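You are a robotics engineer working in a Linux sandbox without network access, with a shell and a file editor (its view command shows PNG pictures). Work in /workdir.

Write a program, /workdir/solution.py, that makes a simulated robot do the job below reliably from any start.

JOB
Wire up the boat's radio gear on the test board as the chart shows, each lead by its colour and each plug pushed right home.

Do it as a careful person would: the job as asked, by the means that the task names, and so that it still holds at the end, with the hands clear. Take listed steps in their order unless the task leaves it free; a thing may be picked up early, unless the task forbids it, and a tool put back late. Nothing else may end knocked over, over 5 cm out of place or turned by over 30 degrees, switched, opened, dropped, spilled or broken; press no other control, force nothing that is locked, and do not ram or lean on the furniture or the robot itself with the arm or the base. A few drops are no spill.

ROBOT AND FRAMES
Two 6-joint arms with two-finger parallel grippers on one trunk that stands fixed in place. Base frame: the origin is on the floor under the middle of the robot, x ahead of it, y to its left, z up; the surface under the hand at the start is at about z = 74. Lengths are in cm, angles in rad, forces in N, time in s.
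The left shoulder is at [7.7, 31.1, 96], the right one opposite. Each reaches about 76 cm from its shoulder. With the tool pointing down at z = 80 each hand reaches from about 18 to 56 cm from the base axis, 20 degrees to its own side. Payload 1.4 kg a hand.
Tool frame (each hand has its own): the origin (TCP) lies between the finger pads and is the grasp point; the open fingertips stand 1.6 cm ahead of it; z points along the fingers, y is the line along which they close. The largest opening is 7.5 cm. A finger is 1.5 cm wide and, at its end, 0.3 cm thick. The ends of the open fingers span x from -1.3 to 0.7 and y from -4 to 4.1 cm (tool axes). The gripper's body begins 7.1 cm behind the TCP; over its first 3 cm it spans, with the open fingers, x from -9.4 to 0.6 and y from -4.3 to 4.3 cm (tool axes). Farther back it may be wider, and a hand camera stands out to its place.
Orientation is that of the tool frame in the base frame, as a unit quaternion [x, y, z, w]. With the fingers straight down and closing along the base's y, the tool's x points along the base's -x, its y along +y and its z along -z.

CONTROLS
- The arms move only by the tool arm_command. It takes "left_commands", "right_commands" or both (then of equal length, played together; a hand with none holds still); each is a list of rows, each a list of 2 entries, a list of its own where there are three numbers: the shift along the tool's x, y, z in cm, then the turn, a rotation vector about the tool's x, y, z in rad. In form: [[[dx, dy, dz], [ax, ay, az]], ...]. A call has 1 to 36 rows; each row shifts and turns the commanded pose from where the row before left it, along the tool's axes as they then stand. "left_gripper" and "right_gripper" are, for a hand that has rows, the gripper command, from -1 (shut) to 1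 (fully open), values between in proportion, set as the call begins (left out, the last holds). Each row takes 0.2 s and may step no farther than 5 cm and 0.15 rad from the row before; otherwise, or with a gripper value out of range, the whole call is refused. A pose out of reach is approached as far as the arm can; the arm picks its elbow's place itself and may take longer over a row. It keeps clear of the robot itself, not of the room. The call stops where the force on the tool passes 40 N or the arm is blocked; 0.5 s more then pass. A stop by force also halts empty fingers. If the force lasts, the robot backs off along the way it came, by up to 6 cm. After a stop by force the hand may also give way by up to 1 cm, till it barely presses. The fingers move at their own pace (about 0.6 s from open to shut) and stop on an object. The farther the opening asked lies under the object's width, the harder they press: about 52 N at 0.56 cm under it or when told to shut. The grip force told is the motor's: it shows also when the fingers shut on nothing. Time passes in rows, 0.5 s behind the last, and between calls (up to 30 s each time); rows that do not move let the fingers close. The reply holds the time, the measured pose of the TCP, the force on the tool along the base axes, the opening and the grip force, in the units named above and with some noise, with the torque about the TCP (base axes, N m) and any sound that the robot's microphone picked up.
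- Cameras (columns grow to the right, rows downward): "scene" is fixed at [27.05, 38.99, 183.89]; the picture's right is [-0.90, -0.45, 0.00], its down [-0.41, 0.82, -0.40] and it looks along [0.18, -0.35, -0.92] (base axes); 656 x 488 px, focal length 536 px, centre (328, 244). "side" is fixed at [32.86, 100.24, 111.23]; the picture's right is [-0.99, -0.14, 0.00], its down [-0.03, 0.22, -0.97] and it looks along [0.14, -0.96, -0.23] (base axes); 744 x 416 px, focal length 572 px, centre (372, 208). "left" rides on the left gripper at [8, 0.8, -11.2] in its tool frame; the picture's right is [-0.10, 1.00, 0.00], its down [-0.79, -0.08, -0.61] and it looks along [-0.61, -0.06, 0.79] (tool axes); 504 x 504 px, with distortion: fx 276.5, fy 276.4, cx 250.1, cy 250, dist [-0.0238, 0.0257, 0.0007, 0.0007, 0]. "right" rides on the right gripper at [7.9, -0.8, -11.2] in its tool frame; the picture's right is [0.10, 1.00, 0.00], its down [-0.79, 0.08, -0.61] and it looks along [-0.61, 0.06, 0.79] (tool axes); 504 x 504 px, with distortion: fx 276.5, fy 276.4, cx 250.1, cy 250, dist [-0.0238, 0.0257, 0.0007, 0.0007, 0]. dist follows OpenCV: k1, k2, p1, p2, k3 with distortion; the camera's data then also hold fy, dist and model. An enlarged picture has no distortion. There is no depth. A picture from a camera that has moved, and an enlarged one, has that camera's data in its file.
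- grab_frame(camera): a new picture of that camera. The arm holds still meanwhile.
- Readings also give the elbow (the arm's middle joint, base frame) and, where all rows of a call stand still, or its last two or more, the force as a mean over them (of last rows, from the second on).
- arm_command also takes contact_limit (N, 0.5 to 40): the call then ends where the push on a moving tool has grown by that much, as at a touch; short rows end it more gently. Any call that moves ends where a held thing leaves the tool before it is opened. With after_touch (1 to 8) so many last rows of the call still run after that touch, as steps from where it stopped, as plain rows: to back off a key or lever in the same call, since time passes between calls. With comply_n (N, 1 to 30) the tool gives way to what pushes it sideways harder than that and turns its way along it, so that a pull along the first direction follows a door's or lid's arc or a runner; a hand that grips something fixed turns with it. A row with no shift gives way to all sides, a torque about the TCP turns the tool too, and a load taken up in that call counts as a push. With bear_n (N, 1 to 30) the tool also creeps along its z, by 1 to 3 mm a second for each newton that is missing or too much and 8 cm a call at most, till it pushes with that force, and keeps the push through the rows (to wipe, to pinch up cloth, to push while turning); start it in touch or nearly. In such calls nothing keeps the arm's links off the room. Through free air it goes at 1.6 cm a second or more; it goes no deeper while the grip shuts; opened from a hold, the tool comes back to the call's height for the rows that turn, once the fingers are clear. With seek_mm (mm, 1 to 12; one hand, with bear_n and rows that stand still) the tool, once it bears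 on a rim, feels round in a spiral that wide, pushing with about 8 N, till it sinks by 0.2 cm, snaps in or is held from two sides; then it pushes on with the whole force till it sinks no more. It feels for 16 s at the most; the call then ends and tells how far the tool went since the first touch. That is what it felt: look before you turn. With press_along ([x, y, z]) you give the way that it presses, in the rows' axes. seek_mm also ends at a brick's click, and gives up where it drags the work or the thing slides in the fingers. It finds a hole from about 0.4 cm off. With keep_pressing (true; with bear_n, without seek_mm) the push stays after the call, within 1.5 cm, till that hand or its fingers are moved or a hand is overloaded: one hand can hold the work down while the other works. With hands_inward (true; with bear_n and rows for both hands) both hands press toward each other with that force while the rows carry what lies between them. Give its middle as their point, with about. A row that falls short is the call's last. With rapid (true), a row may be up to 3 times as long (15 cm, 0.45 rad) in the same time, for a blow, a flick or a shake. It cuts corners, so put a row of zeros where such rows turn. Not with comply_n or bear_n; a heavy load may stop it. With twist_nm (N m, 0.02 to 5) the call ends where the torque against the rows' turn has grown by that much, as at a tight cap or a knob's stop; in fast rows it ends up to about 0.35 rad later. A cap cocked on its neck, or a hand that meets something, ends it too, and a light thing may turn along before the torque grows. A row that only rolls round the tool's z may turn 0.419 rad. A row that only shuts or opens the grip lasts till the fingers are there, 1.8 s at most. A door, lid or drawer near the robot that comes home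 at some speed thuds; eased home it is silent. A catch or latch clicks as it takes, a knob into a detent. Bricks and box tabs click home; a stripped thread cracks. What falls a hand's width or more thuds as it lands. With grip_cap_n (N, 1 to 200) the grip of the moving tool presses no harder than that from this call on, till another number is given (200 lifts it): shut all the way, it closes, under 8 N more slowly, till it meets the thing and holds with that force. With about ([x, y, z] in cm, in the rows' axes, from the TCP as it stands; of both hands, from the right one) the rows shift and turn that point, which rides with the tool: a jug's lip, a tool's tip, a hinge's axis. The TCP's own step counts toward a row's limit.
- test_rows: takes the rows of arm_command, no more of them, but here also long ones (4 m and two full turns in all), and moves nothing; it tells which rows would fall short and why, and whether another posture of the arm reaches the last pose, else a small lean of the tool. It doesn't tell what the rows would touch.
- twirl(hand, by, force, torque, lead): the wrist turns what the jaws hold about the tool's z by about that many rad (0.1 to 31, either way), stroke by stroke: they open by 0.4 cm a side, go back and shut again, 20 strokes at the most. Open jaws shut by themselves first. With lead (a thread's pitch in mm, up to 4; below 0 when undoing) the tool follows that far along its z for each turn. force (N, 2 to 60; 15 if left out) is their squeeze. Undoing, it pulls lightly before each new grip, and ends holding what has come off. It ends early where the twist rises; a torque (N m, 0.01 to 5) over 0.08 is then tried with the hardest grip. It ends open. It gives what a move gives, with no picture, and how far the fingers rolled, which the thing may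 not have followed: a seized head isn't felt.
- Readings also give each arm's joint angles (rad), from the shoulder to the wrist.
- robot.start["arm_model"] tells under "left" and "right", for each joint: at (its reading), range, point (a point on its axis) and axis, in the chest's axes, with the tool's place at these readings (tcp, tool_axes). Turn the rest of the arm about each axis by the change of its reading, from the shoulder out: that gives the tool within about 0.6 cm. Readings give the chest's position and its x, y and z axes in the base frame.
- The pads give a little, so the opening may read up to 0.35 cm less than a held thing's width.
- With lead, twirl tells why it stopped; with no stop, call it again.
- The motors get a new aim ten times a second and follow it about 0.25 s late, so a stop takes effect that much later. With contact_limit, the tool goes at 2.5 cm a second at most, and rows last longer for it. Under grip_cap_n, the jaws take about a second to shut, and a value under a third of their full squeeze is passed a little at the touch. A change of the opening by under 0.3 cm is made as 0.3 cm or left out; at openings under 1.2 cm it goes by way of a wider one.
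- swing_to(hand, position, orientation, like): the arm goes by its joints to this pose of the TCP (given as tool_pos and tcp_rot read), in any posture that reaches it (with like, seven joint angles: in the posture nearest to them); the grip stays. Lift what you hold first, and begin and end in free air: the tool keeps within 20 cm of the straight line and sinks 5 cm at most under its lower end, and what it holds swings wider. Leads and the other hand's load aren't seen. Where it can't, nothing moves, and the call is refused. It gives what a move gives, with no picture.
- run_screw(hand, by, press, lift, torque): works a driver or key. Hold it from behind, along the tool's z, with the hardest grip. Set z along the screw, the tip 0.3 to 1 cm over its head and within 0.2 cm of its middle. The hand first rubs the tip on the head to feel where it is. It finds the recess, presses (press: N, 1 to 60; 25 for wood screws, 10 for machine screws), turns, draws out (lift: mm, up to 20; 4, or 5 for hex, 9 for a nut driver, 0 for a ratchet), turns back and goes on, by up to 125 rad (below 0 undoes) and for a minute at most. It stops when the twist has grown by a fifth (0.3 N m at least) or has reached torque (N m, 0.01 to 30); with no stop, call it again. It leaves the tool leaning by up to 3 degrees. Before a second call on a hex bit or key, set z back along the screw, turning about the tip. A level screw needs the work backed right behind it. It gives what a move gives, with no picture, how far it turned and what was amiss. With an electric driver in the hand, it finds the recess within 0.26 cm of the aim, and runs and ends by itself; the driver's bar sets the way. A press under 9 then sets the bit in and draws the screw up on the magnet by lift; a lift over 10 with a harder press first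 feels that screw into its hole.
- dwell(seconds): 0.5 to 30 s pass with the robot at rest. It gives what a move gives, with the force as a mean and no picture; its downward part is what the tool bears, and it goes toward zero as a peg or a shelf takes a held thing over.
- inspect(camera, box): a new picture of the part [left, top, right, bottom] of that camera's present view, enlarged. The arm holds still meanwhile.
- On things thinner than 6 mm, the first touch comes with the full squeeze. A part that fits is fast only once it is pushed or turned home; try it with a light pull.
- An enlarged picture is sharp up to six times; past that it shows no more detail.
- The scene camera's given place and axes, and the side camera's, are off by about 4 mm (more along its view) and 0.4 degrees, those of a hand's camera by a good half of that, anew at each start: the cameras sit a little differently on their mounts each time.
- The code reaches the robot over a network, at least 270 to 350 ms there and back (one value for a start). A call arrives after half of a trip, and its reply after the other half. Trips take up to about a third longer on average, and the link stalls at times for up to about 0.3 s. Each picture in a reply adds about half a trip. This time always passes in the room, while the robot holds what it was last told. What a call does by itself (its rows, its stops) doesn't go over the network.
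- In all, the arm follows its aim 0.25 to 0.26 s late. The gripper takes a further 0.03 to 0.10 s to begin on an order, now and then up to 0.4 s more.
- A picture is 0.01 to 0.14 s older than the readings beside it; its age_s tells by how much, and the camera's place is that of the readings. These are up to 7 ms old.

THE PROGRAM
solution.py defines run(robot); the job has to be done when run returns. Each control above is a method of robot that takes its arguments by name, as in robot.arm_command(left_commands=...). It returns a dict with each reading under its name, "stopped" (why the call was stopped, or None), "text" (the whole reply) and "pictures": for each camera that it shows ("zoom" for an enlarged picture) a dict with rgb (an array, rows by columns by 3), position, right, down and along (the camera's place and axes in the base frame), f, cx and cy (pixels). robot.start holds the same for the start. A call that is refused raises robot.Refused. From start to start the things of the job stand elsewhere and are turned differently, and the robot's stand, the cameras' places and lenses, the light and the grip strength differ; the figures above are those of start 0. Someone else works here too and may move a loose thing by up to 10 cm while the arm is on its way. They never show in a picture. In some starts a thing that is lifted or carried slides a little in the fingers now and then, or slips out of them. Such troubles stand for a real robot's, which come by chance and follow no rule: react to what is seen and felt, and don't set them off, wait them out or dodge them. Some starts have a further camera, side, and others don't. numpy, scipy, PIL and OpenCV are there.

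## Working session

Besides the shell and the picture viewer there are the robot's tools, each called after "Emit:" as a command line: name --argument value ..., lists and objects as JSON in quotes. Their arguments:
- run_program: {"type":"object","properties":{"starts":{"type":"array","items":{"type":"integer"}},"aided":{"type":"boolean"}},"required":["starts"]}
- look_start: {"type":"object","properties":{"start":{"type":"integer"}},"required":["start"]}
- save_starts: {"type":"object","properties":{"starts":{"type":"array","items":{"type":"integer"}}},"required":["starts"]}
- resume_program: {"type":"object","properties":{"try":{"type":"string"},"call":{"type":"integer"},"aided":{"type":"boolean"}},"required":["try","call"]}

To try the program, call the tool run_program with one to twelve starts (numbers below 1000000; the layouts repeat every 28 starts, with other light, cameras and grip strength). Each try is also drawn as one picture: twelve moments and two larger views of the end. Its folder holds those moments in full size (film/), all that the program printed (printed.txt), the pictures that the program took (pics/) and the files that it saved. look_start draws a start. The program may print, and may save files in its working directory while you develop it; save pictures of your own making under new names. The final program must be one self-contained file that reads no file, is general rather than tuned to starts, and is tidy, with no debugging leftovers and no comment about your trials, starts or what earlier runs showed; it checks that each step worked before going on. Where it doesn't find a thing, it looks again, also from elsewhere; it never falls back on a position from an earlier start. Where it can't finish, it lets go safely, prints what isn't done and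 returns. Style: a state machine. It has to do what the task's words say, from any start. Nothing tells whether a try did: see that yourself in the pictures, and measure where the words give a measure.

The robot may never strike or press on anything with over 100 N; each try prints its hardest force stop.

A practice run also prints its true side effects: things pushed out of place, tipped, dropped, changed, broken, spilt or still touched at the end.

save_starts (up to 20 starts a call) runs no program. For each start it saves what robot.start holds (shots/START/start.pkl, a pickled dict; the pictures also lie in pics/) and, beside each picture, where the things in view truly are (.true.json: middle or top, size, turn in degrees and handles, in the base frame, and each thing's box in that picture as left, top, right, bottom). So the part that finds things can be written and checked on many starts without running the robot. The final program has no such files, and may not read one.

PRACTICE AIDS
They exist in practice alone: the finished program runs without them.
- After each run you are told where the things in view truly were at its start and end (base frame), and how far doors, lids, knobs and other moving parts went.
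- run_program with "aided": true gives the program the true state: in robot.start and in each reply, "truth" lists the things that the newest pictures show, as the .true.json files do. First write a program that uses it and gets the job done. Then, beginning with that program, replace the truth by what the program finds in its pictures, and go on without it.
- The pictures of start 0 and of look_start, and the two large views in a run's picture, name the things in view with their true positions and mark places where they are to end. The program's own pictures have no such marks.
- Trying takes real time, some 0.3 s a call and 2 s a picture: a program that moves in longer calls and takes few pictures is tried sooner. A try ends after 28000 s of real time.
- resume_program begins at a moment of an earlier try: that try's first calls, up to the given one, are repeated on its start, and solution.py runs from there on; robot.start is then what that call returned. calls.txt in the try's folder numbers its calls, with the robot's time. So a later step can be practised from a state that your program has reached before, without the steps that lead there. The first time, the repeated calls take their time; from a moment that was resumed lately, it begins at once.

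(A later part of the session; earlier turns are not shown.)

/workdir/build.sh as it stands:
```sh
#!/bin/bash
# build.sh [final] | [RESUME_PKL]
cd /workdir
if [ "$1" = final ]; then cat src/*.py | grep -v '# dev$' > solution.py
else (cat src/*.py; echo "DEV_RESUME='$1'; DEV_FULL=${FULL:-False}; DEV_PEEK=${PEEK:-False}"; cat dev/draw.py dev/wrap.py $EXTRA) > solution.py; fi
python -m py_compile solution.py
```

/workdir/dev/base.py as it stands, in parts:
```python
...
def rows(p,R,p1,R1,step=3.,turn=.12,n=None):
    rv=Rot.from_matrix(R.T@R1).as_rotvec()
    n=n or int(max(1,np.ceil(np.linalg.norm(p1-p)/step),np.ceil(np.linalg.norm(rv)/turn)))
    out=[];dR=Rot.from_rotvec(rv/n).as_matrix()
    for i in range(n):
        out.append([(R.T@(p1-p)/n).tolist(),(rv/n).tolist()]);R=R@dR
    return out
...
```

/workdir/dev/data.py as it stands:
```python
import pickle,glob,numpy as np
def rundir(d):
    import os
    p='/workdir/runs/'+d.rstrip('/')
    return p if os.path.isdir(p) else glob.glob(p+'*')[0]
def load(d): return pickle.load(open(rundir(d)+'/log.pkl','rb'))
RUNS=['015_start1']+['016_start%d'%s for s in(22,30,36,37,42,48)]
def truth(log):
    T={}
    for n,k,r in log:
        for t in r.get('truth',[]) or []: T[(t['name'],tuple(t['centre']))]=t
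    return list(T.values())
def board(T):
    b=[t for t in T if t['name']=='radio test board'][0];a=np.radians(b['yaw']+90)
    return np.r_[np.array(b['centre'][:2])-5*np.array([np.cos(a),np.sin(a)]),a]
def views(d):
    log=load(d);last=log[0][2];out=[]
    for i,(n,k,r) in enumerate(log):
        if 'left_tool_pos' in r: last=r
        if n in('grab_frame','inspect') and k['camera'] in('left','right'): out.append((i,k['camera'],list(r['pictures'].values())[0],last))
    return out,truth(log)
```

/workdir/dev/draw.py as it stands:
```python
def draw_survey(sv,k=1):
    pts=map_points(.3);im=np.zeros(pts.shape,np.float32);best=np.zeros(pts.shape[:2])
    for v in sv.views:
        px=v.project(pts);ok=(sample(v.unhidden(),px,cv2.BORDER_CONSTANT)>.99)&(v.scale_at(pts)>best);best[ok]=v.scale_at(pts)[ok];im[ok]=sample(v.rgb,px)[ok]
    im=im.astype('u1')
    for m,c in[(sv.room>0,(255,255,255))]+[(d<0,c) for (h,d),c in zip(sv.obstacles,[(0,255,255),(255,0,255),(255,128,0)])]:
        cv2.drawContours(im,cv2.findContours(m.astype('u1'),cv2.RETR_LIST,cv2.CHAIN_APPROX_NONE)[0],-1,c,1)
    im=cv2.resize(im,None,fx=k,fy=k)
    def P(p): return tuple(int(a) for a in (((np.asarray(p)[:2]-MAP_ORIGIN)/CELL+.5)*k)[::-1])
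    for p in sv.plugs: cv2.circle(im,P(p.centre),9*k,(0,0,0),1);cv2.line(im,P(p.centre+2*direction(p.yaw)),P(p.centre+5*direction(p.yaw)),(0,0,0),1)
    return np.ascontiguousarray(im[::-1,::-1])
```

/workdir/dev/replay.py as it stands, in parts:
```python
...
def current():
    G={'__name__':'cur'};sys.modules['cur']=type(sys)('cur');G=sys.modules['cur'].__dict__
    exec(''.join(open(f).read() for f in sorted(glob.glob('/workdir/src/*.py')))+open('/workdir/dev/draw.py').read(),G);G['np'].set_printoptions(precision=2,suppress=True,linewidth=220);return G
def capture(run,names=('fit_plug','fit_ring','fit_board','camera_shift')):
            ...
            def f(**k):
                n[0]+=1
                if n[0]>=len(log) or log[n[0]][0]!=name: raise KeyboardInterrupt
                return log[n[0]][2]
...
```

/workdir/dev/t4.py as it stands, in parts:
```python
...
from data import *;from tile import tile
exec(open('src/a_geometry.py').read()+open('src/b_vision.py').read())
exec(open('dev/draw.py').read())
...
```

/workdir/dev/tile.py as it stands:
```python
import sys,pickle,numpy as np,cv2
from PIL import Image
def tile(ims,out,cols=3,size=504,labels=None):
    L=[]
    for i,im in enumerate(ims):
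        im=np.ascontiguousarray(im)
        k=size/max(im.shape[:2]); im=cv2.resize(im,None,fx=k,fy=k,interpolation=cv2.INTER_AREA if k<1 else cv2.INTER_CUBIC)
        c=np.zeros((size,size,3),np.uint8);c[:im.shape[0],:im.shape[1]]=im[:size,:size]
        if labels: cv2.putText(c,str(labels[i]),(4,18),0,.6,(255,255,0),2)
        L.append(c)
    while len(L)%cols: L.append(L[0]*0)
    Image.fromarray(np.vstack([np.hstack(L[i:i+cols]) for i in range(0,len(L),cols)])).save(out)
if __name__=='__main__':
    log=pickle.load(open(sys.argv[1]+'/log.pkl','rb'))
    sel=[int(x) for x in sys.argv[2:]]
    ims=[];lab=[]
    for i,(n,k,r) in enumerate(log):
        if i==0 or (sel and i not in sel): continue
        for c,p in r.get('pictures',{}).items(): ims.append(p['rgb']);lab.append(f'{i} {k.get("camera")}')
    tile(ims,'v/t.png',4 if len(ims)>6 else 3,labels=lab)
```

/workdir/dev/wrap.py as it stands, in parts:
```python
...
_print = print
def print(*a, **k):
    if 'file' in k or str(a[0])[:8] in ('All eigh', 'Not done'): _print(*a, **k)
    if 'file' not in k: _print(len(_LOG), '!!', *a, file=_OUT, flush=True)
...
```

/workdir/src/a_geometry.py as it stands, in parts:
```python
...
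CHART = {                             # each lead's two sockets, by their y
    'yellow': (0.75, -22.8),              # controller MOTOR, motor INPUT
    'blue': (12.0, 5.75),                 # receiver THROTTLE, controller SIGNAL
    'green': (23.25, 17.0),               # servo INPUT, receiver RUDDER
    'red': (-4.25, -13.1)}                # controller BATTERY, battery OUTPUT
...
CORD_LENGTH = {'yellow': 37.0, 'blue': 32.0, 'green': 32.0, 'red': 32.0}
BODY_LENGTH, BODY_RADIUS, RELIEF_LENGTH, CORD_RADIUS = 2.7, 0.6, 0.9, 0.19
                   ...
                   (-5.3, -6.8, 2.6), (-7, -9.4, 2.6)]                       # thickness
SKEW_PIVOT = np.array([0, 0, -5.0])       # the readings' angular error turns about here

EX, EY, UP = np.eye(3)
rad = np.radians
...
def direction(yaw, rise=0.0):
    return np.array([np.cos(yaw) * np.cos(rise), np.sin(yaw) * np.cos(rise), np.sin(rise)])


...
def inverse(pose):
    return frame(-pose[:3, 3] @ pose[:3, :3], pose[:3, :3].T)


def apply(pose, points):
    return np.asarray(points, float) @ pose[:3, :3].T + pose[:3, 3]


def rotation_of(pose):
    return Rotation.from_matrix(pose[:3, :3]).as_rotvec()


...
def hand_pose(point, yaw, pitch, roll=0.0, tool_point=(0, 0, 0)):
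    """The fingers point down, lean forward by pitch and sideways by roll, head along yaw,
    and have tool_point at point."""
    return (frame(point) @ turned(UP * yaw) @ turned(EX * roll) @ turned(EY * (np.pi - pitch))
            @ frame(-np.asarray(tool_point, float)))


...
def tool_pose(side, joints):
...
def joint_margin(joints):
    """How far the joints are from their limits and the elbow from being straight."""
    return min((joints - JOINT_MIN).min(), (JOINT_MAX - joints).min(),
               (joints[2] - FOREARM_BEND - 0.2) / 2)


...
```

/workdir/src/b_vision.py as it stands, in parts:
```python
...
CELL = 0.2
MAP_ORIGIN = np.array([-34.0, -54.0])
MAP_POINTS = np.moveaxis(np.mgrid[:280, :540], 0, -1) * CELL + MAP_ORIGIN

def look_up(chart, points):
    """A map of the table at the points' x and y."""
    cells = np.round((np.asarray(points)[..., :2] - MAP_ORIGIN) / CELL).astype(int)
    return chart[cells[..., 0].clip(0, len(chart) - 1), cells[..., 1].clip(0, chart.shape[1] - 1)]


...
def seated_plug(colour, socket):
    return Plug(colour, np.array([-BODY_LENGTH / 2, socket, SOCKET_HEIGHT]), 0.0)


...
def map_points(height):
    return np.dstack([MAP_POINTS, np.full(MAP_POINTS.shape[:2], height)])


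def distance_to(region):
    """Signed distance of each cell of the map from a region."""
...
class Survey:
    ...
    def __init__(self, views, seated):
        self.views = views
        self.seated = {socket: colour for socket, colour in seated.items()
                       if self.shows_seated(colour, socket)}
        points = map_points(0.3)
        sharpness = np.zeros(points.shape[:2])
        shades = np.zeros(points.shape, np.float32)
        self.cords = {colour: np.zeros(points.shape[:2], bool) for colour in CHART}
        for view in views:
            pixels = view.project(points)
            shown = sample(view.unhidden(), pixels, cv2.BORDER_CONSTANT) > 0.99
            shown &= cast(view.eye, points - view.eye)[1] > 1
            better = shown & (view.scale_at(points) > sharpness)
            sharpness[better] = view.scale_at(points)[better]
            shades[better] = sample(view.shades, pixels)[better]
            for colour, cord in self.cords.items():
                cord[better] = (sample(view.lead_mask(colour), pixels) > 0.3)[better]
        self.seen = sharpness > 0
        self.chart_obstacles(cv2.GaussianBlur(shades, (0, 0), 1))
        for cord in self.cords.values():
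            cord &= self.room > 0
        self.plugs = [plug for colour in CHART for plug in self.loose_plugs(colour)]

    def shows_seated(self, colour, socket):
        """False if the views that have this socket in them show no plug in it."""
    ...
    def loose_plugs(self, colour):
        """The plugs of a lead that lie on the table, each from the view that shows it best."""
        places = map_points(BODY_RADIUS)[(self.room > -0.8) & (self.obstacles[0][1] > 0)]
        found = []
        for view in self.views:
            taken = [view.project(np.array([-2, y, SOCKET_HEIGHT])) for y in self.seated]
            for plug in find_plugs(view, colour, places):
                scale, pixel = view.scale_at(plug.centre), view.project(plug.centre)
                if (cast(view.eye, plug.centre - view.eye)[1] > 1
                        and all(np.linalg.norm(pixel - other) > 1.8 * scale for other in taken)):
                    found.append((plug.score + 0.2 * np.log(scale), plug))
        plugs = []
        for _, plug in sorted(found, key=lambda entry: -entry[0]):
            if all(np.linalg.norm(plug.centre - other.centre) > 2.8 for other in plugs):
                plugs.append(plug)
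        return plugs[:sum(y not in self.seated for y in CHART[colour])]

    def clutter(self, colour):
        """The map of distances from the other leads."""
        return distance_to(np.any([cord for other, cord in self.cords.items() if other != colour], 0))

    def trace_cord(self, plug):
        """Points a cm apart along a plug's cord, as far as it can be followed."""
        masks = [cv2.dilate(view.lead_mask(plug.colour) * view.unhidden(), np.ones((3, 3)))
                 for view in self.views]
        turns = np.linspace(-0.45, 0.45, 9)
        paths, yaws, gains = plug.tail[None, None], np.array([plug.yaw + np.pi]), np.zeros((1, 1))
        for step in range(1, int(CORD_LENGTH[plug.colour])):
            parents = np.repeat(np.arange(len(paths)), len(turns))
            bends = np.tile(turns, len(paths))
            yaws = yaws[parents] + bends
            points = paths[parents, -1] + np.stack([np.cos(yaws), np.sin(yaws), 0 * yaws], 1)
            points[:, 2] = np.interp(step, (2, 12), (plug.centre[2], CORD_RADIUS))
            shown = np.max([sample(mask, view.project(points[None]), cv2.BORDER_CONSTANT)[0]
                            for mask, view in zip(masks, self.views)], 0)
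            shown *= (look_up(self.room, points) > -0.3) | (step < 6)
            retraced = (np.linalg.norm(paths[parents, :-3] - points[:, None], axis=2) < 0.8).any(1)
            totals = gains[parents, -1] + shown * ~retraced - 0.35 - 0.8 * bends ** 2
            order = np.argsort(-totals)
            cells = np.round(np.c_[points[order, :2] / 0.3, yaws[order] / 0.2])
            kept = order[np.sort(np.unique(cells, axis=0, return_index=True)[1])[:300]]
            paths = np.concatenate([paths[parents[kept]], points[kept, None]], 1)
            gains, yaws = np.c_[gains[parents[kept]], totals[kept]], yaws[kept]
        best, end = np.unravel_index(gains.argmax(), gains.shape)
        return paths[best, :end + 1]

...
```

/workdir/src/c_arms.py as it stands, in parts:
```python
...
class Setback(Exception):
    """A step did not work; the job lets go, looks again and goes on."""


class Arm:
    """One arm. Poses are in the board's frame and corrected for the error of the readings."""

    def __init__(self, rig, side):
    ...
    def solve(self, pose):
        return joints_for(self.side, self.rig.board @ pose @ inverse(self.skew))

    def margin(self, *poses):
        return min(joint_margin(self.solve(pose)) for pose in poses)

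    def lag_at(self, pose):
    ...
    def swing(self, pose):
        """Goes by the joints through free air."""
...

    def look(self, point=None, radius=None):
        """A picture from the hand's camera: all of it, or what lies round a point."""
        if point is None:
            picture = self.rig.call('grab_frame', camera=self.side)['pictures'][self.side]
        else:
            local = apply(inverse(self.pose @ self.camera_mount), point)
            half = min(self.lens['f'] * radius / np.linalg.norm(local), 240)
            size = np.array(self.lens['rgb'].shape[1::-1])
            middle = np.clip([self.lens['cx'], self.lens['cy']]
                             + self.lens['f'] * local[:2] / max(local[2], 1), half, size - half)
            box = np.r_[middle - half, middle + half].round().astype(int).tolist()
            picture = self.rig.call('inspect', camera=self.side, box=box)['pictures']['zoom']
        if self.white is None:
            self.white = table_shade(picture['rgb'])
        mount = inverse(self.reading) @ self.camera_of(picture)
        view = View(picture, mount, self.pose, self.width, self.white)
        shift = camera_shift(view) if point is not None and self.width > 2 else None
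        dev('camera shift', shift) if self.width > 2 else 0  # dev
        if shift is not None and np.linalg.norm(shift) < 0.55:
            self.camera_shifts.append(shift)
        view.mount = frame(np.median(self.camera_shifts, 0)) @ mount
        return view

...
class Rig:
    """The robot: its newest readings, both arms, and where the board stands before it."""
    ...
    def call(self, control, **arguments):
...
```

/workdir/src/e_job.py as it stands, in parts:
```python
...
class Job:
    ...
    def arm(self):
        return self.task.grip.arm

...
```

Emit:
run_program --starts '[1]'

```text
start 1: the program ran to its end; ended at 4 s after 11 calls; force stops 0; side effects: none; picture: runs/025_start1/film.png
truly, at the start (base frame, cm): green lead middle [54.3, 30.2, 74.2]; green plug middle [36.1, 32.0, 74.6], turned 84.0 degrees; green plug middle [72.5, 28.3, 74.6], turned -96.0 degrees; blue lead middle [44.1, 5.5, 74.2]; blue plug middle [43.3, 23.7, 74.6], turned 3.0 degrees; blue plug middle [45.0, -12.8, 74.6], turned -177.0 degrees; yellow lead middle [40.7, -0.3, 74.2]; yellow plug middle [37.6, 20.1, 74.6], turned 9.0 degrees; yellow plug middle [44.0, -20.6, 74.6], turned -171.0 degrees; red lead middle [53.8, -35.3, 74.2]; red plug middle [35.8, -33.1, 74.6], turned 83.0 degrees; red plug middle [71.7, -37.7, 74.6], turned -97.0 degrees; scrap tray middle [38.5, 41.0, 75.4], turned -90.0 degrees; motor clamp middle [36.8, 57.0, 74.5], turned -95.0 degrees; launch hull middle [52.0, 55.0, 79.0], turned -90.0 degrees; new motor middle [39.4, 69.2, 75.1], turned -86.0 degrees
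truly, at the end (base frame, cm): green lead middle [54.3, 30.2, 74.2]; green plug middle [36.1, 32.0, 74.6], turned 84.0 degrees; green plug middle [72.5, 28.3, 74.6], turned -96.0 degrees; blue lead middle [44.1, 5.5, 74.2]; blue plug middle [43.3, 23.7, 74.6], turned 3.0 degrees; blue plug middle [45.0, -12.8, 74.6], turned -177.0 degrees; yellow lead middle [40.7, -0.3, 74.2]; yellow plug middle [37.6, 20.1, 74.6], turned 9.0 degrees; yellow plug middle [44.0, -20.6, 74.6], turned -171.0 degrees; red lead middle [53.8, -35.3, 74.2]; red plug middle [35.8, -33.1, 74.6], turned 83.0 degrees; red plug middle [71.7, -37.7, 74.6], turned -97.0 degrees; scrap tray middle [38.5, 41.0, 75.4], turned -90.0 degrees; motor clamp middle [36.8, 57.0, 74.5], turned -95.0 degrees; launch hull middle [52.0, 55.0, 79.0], turned -90.0 degrees; new motor middle [39.4, 69.2, 75.1], turned -86.0 degrees
-0.6 2.0 None every row is in reach
-0.3 2.0 1.64 ["the arm would meet the robot's body"]
0 1.5 1.64 ["the arm would meet the robot's body"]
0 2.3 1.08 ["the arm would meet the robot's body"]
0.3 1.5 1.72 ["the arm would meet the robot's body"]
0.3 2.3 1.04 ["the arm would meet the robot's body"]
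0.6 1.6 0.8 left hand would fall short: row 6, 7, 8, 9, 10, 11, 12, 13, 14, 15, 16, 17, 18, 19, 20, 21, 22, 23, 24, 25, 26, 27, 28, 29, 30, 31
0.6 2.1 1.08 left hand would fall short: row 13, 14, 15, 16, 17, 18, 19, 20, 21, 22, 23, 24, 25, 26, 27, 28, 29, 30, 31, 32, 33 (row 13: the ar
0.9 1.2 0.76 ['the arm would meet the other arm']
0.9 1.7 1.24 ["the arm would meet the robot's body"]
1.2 0.9 0.8 ['the arm would meet the other arm']
```

```bash
cd /workdir; cat > /tmp/a.py <<'E'
import sys;sys.path.insert(0,'/workdir/dev')
from replay import *
G=current();np=G['np'];globals().update({k:G[k] for k in 'frame turned inverse joints_for tool_pose apply direction UP'.split()})
def show(j):
    P=tool_pose('left',np.array(j));o=direction(-j[0]);L=lambda a:np.sin(a)*o+np.cos(a)*UP
    e=np.array([6,30,96])+2*o+26.4*L(j[1]);f=e+25.2*L(j[1]+j[2]-.24)
    print('tcp',P[:3,3].round(),'cam',apply(P,[8,.8,-11.2]).round(),'wrist',apply(P,[-4.4,0,-16.6]).round(),'j4',f.round(),'elbow',e.round())
for j1,j2,j3,j4 in[(1.62,-.3,2,1),(1.62,0,1.5,1.2),(1.06,0,2.3,.5),(1.7,.3,1.5,1),(1.02,.3,2.3,.2),(1.06,.6,2.1,.2),(1.22,.9,1.7,.2)]: show([j1,j2,j3,j4,1.57,0])
show([1.131,.63,1.609,.764,2.21,1.346])
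import re
for run in('021_start8','021_start14','021_start23','021_start1','020_start23'):
    seen=set()
    for i,(n,k,r) in enumerate(load(run)):
        m=re.search(r'(left|right) hand out of reach.*?\(row \d+: ([^;)]*)',r.get('text',''))
        if m:
            s=m.group(1);key=(s,m.group(2),tuple(np.round(np.array(r[s+'_tool_pos'])/6)))
            if key in seen: continue
            seen.add(key);j=np.delete(r[s+'_joint angles'],2);print(run,i,s,m.group(2),len(k[s+'_commands']),end=' ');show(j)
E
python /tmp/a.py | cut -c1-220 | head -40
```

```text
tcp [  5.   4. 100.] cam [  6.  16. 107.] wrist [  5.   8. 117.] j4 [  5.  11. 124.] elbow [  6.  36. 121.]
tcp [  4.  -2. 107.] cam [  6.  10. 113.] wrist [  5.   1. 123.] j4 [  5.   4. 130.] elbow [  6.  28. 122.]
tcp [20.  5. 86.] cam [15. 16. 94.] wrist [ 19.   7. 104.] j4 [ 18.   9. 111.] elbow [  7.  28. 122.]
tcp [ 1. -9. 97.] cam [  3.   2. 105.] wrist [  1.  -7. 114.] j4 [  1.  -5. 121.] elbow [  5.  20. 121.]
tcp [22.  3. 79.] cam [17. 13. 87.] wrist [22.  4. 96.] j4 [ 20.   7. 103.] elbow [ 11.  22. 121.]
tcp [23.  0. 74.] cam [18. 10. 83.] wrist [23. -0. 91.] j4 [22.  1. 98.] elbow [ 14.  15. 118.]
tcp [ 21. -12.  70.] cam [18. -1. 78.] wrist [ 21. -10.  88.] j4 [20. -8. 95.] elbow [ 14.   9. 112.]
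tcp [30. -6. 84.] cam [17. -9. 88.] wrist [ 24.  -8. 100.] j4 [ 23.  -7. 107.] elbow [ 13.  14. 117.]
021_start8 399 right the arm would meet the robot's body 10 tcp [28. 23. 82.] cam [16. 21. 87.] wrist [24. 22. 98.] j4 [ 21.  23. 105.] elbow [  4.  31. 122.]
021_start8 439 right the arm would meet the robot's body 14 tcp [20. 26. 83.] cam [15. 15. 87.] wrist [19. 20. 99.] j4 [ 21.  19. 106.] elbow [  5.  31. 122.]
021_start8 630 left the arm would meet the robot's body 6 tcp [30. -5. 84.] cam [17. -8. 88.] wrist [ 24.  -7. 100.] j4 [ 23.  -6. 107.] elbow [ 14.  14. 118.]
021_start8 641 left joint 4 at its end (1 is at the shoulder 32 tcp [ 33. -11. 103.] cam [ 20. -13. 107.] wrist [ 27. -10. 119.] j4 [ 26.  -9. 126.] elbow [ 16.  11. 114.]
021_start8 660 left joint 4 at its end (1 is at the shoulder 31 tcp [ 34. -11. 106.] cam [ 21. -13. 109.] wrist [ 26.  -9. 121.] j4 [ 25.  -7. 128.] elbow [ 15.  12. 115.]
```

```bash
cd /workdir; cat > dev/x_body.py <<'E'

def run(robot):
    import re
    rig = Rig(robot); arm = rig.arms[0]
    rig.arms[1].swing(inverse(rig.board) @ hand_pose([28, -50, 101], 0, rad(15)))
    for z in (76, 82, 90, 98, 104):
      out = []
      for y in (0, 8, 14, 20, 26, 32, 40):
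        P = arm.reading; rows = []; xs = np.arange(36, 16, -0.6); Qs = [hand_pose([x, y, z], -0.5 * (y < 16), rad(25)) for x in xs]
        for Q in Qs:
            m = inverse(P) @ Q; P = Q
            rows.append([m[:3, 3].tolist(), rotation_of(m).tolist()])
        t = robot.test_rows(left_commands=rows)['text']
        m = re.search(r'row (\d+)', t)
        out.append('%.0f,%.0f,%.0f%s' % (*apply(Qs[int(m.group(1)) - 1], [8, .8, -11.2]), '' if 'body' in t else '*') if m else '-')
      _print(*out)
E
EXTRA=dev/x_body.py ./build.sh
```

```text
(no output)
```

Emit:
run_program --starts '[1]'

```text
start 1: the program crashed; ended at 2 s after 1 calls; force stops 0; side effects: none; picture: runs/026_start1/film.png
truly, at the start (base frame, cm): green lead middle [54.3, 30.2, 74.2]; green plug middle [36.1, 32.0, 74.6], turned 84.0 degrees; green plug middle [72.5, 28.3, 74.6], turned -96.0 degrees; blue lead middle [44.1, 5.5, 74.2]; blue plug middle [43.3, 23.7, 74.6], turned 3.0 degrees; blue plug middle [45.0, -12.8, 74.6], turned -177.0 degrees; yellow lead middle [40.7, -0.3, 74.2]; yellow plug middle [37.6, 20.1, 74.6], turned 9.0 degrees; yellow plug middle [44.0, -20.6, 74.6], turned -171.0 degrees; red lead middle [53.8, -35.3, 74.2]; red plug middle [35.8, -33.1, 74.6], turned 83.0 degrees; red plug middle [71.7, -37.7, 74.6], turned -97.0 degrees; scrap tray middle [38.5, 41.0, 75.4], turned -90.0 degrees; motor clamp middle [36.8, 57.0, 74.5], turned -95.0 degrees; launch hull middle [52.0, 55.0, 79.0], turned -90.0 degrees; new motor middle [39.4, 69.2, 75.1], turned -86.0 degrees
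truly, at the end (base frame, cm): green lead middle [54.3, 30.2, 74.2]; green plug middle [36.1, 32.0, 74.6], turned 84.0 degrees; green plug middle [72.5, 28.3, 74.6], turned -96.0 degrees; blue lead middle [44.1, 5.5, 74.2]; blue plug middle [43.3, 23.7, 74.6], turned 3.0 degrees; blue plug middle [45.0, -12.8, 74.6], turned -177.0 degrees; yellow lead middle [40.7, -0.3, 74.2]; yellow plug middle [37.6, 20.1, 74.6], turned 9.0 degrees; yellow plug middle [44.0, -20.6, 74.6], turned -171.0 degrees; red lead middle [53.8, -35.3, 74.2]; red plug middle [35.8, -33.1, 74.6], turned 83.0 degrees; red plug middle [71.7, -37.7, 74.6], turned -97.0 degrees; scrap tray middle [38.5, 41.0, 75.4], turned -90.0 degrees; motor clamp middle [36.8, 57.0, 74.5], turned -95.0 degrees; launch hull middle [52.0, 55.0, 79.0], turned -90.0 degrees; new motor middle [39.4, 69.2, 75.1], turned -86.0 degrees
Traceback (most recent call last):
  File "solution.py", line 1638, in run
    rig.arms[1].swing(inverse(rig.board) @ hand_pose([28, -50, 101], 0, rad(15)))
    ~~~~~~~~~~~~~~~~~^^^^^^^^^^^^^^^^^^^^^^^^^^^^^^^^^^^^^^^^^^^^^^^^^^^^^^^^^^^^
  File "solution.py", line 802, in swing
    self.rig.call('swing_to', hand=self.side, position=goal[:3, 3].tolist(),
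    ~~~~~~~~~~~~~^^^^^^^^^^^^^^^^^^^^^^^^^^^^^^^^^^^^^^^^^^^^^^^^^^^^^^^^^^^
  File "solution.py", line 880, in call
    raise Setback(f'{control} stopped: {reply["stopped"]}')
<run_path>.Setback: swing_to stopped: stopped (right hand): the arm was blocked; the commanded pose is now the measured one
```

```bash
cd /workdir; sed -i 's/\[28, -50, 101\]/[28, -35, 101]/' dev/x_body.py; EXTRA=dev/x_body.py ./build.sh
```

```text
(no output)
```

Emit:
run_program --starts '[1]'

```text
start 1: the program ran to its end; ended at 14 s after 36 calls; force stops 0; side effects: none; picture: runs/027_start1/film.png
truly, at the start (base frame, cm): green lead middle [54.3, 30.2, 74.2]; green plug middle [36.1, 32.0, 74.6], turned 84.0 degrees; green plug middle [72.5, 28.3, 74.6], turned -96.0 degrees; blue lead middle [44.1, 5.5, 74.2]; blue plug middle [43.3, 23.7, 74.6], turned 3.0 degrees; blue plug middle [45.0, -12.8, 74.6], turned -177.0 degrees; yellow lead middle [40.7, -0.3, 74.2]; yellow plug middle [37.6, 20.1, 74.6], turned 9.0 degrees; yellow plug middle [44.0, -20.6, 74.6], turned -171.0 degrees; red lead middle [53.8, -35.3, 74.2]; red plug middle [35.8, -33.1, 74.6], turned 83.0 degrees; red plug middle [71.7, -37.7, 74.6], turned -97.0 degrees; scrap tray middle [38.5, 41.0, 75.4], turned -90.0 degrees; motor clamp middle [36.8, 57.0, 74.5], turned -95.0 degrees; launch hull middle [52.0, 55.0, 79.0], turned -90.0 degrees; new motor middle [39.4, 69.2, 75.1], turned -86.0 degrees
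truly, at the end (base frame, cm): green lead middle [54.3, 30.2, 74.2]; green plug middle [36.1, 32.0, 74.6], turned 84.0 degrees; green plug middle [72.5, 28.3, 74.6], turned -96.0 degrees; blue lead middle [44.1, 5.5, 74.2]; blue plug middle [43.3, 23.7, 74.6], turned 3.0 degrees; blue plug middle [45.0, -12.8, 74.6], turned -177.0 degrees; yellow lead middle [40.7, -0.3, 74.2]; yellow plug middle [37.6, 20.1, 74.6], turned 9.0 degrees; yellow plug middle [44.0, -20.6, 74.6], turned -171.0 degrees; red lead middle [53.8, -35.3, 74.2]; red plug middle [35.8, -33.1, 74.6], turned 83.0 degrees; red plug middle [71.7, -37.7, 74.6], turned -97.0 degrees; scrap tray middle [38.5, 41.0, 75.4], turned -90.0 degrees; motor clamp middle [36.8, 57.0, 74.5], turned -95.0 degrees; launch hull middle [52.0, 55.0, 79.0], turned -90.0 degrees; new motor middle [39.4, 69.2, 75.1], turned -86.0 degrees
18,6,83 18,14,83 18,20,83 18,21,83 18,27,83 18,33,83 18,41,83
11,6,89 11,14,89 11,20,89 10,21,89 12,27,89 12,33,89 7,41,89
- - - - 14,27,97 14,33,97 -
- - - - - - -
- - - - - - -
```

```bash
cd /workdir; cp -r src /tmp/src_021
python - <<'E'
import re
def sub(f,a,b,n=1):
    s=open(f).read();assert s.count(a)>=1,(f,a);open(f,'w').write(s.replace(a,b,n))
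A,B,C,D,J=['/workdir/src/'+x for x in('a_geometry.py','b_vision.py','c_arms.py','d_plan.py','e_job.py')]
sub(A,"SKEW_PIVOT =","STAND_CORNER = np.array([14.0, 85.5])      # x and z of the front top edge of the robot's stand\nSKEW_PIVOT =")
# arms
sub(C,"""        return min(joint_margin(self.solve(pose)) for pose in poses)
""","""        \"\"\"The least room of the joints in these poses, and of the camera before the stand.\"\"\"
        margins = []
        for pose in poses:
            camera = (self.rig.board @ pose @ inverse(self.skew) @ self.camera_mount)[::2, 3]
            margins += [joint_margin(self.solve(pose)),
                        (np.linalg.norm((camera - STAND_CORNER).clip(0)) - 3.8) / 10]
        return min(margins)
""")
sub(C,'''    def look(self, point=None, radius=None):
        """A picture from the hand's camera: all of it, or what lies round a point."""
        if point is None:
            picture = self.rig.call('grab_frame', camera=self.side)['pictures'][self.side]
        else:
            local = apply(inverse(self.pose @ self.camera_mount), point)
            half = min(self.lens['f'] * radius / np.linalg.norm(local), 240)
            size = np.array(self.lens['rgb'].shape[1::-1])
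            middle = np.clip([self.lens['cx'], self.lens['cy']]
                             + self.lens['f'] * local[:2] / max(local[2], 1), half, size - half)
''','''    def look(self, points=None, radius=None):
        """A picture from the hand's camera: all of it, or what lies round these points."""
        if points is None:
            picture = self.rig.call('grab_frame', camera=self.side)['pictures'][self.side]
        else:
            local = apply(inverse(self.pose @ self.camera_mount), points)
            scales = self.lens['f'] / local[:, 2:].clip(1)
            low, high = ((local[:, :2] - radius) * scales).min(0), ((local[:, :2] + radius) * scales).max(0)
            half, size = min(max(high - low) / 2, 240), np.array(self.lens['rgb'].shape[1::-1])
            middle = np.clip([self.lens['cx'], self.lens['cy']] + (low + high) / 2, half, size - half)
''')
sub(C,"if point is not None and self.width > 2","if points is not None and self.width > 2")
sub(C,'''    """A step did not work; the job lets go, looks again and goes on."""
''','''    """A step did not work; the job lets go, looks again and goes on."""


class Stop(Setback):
    """The robot ended a move because it met too much force."""
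''')
sub(C,"raise Setback(f'{control} stopped","raise Stop(f'{control} stopped")
# survey
sub(B,"""        self.plugs = [plug for colour in CHART for plug in self.loose_plugs(colour)]
""","""        self.plugs = [plug for colour in CHART for plug in self.loose_plugs(colour)]
        self.overhead = distance_to(self.raised_parts())
""")
sub(B,"""        places = map_points(BODY_RADIUS)[(self.room > -0.8) & (self.obstacles[0][1] > 0)]
""","""        places = map_points(BODY_RADIUS)[(self.room > -0.8) & (self.obstacles[0][1] > 0)
                                         & (MAP_POINTS[..., 0] < 10)]
""")
sub(B,'''    def clutter(self, colour):''','''    def raised_parts(self):
        """The cells over which a seated plug stands, or its cord before it reaches the table."""
        region = np.zeros(self.room.shape, bool)
        for socket, colour in self.seated.items():
            plug = seated_plug(colour, socket)
            points = np.vstack([plug.centre + np.outer(np.arange(-4, 2), EX),
                                self.trace_cord(plug, 10)])
            region[cells_of(points)] = True
        return region

    def clutter(self, colour):''')
sub(B,'''def look_up(chart, points):
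    """A map of the table at the points' x and y."""
    cells = np.round((np.asarray(points)[..., :2] - MAP_ORIGIN) / CELL).astype(int)
    return chart[cells[..., 0].clip(0, len(chart) - 1), cells[..., 1].clip(0, chart.shape[1] - 1)]
''','''def cells_of(points):
    cells = np.round((np.asarray(points)[..., :2] - MAP_ORIGIN) / CELL).astype(int)
    return tuple(np.moveaxis(cells.clip(0, np.array(MAP_POINTS.shape[:2]) - 1), -1, 0))


def look_up(chart, points):
    """A map of the table at the points' x and y."""
    return chart[cells_of(points)]
''')
sub(B,"def trace_cord(self, plug):","def trace_cord(self, plug, length):")
sub(B,"range(1, int(CORD_LENGTH[plug.colour]))","range(1, int(length))")
E
grep -n "trace_cord" src/*.py dev/*.py
```

```text
src/b_vision.py:402:                                self.trace_cord(plug, 10)])
src/b_vision.py:410:    def trace_cord(self, plug, length):
src/d_plan.py:169:        cord, mate = self.survey.trace_cord(plug), self.mate(plug)
dev/plan1.py:24:            for q in sv.trace_cord(min(L.plugs,key=lambda p:p.centre[0])): cv2.circle(im,P(q),1,(255,255,255),-1)
```

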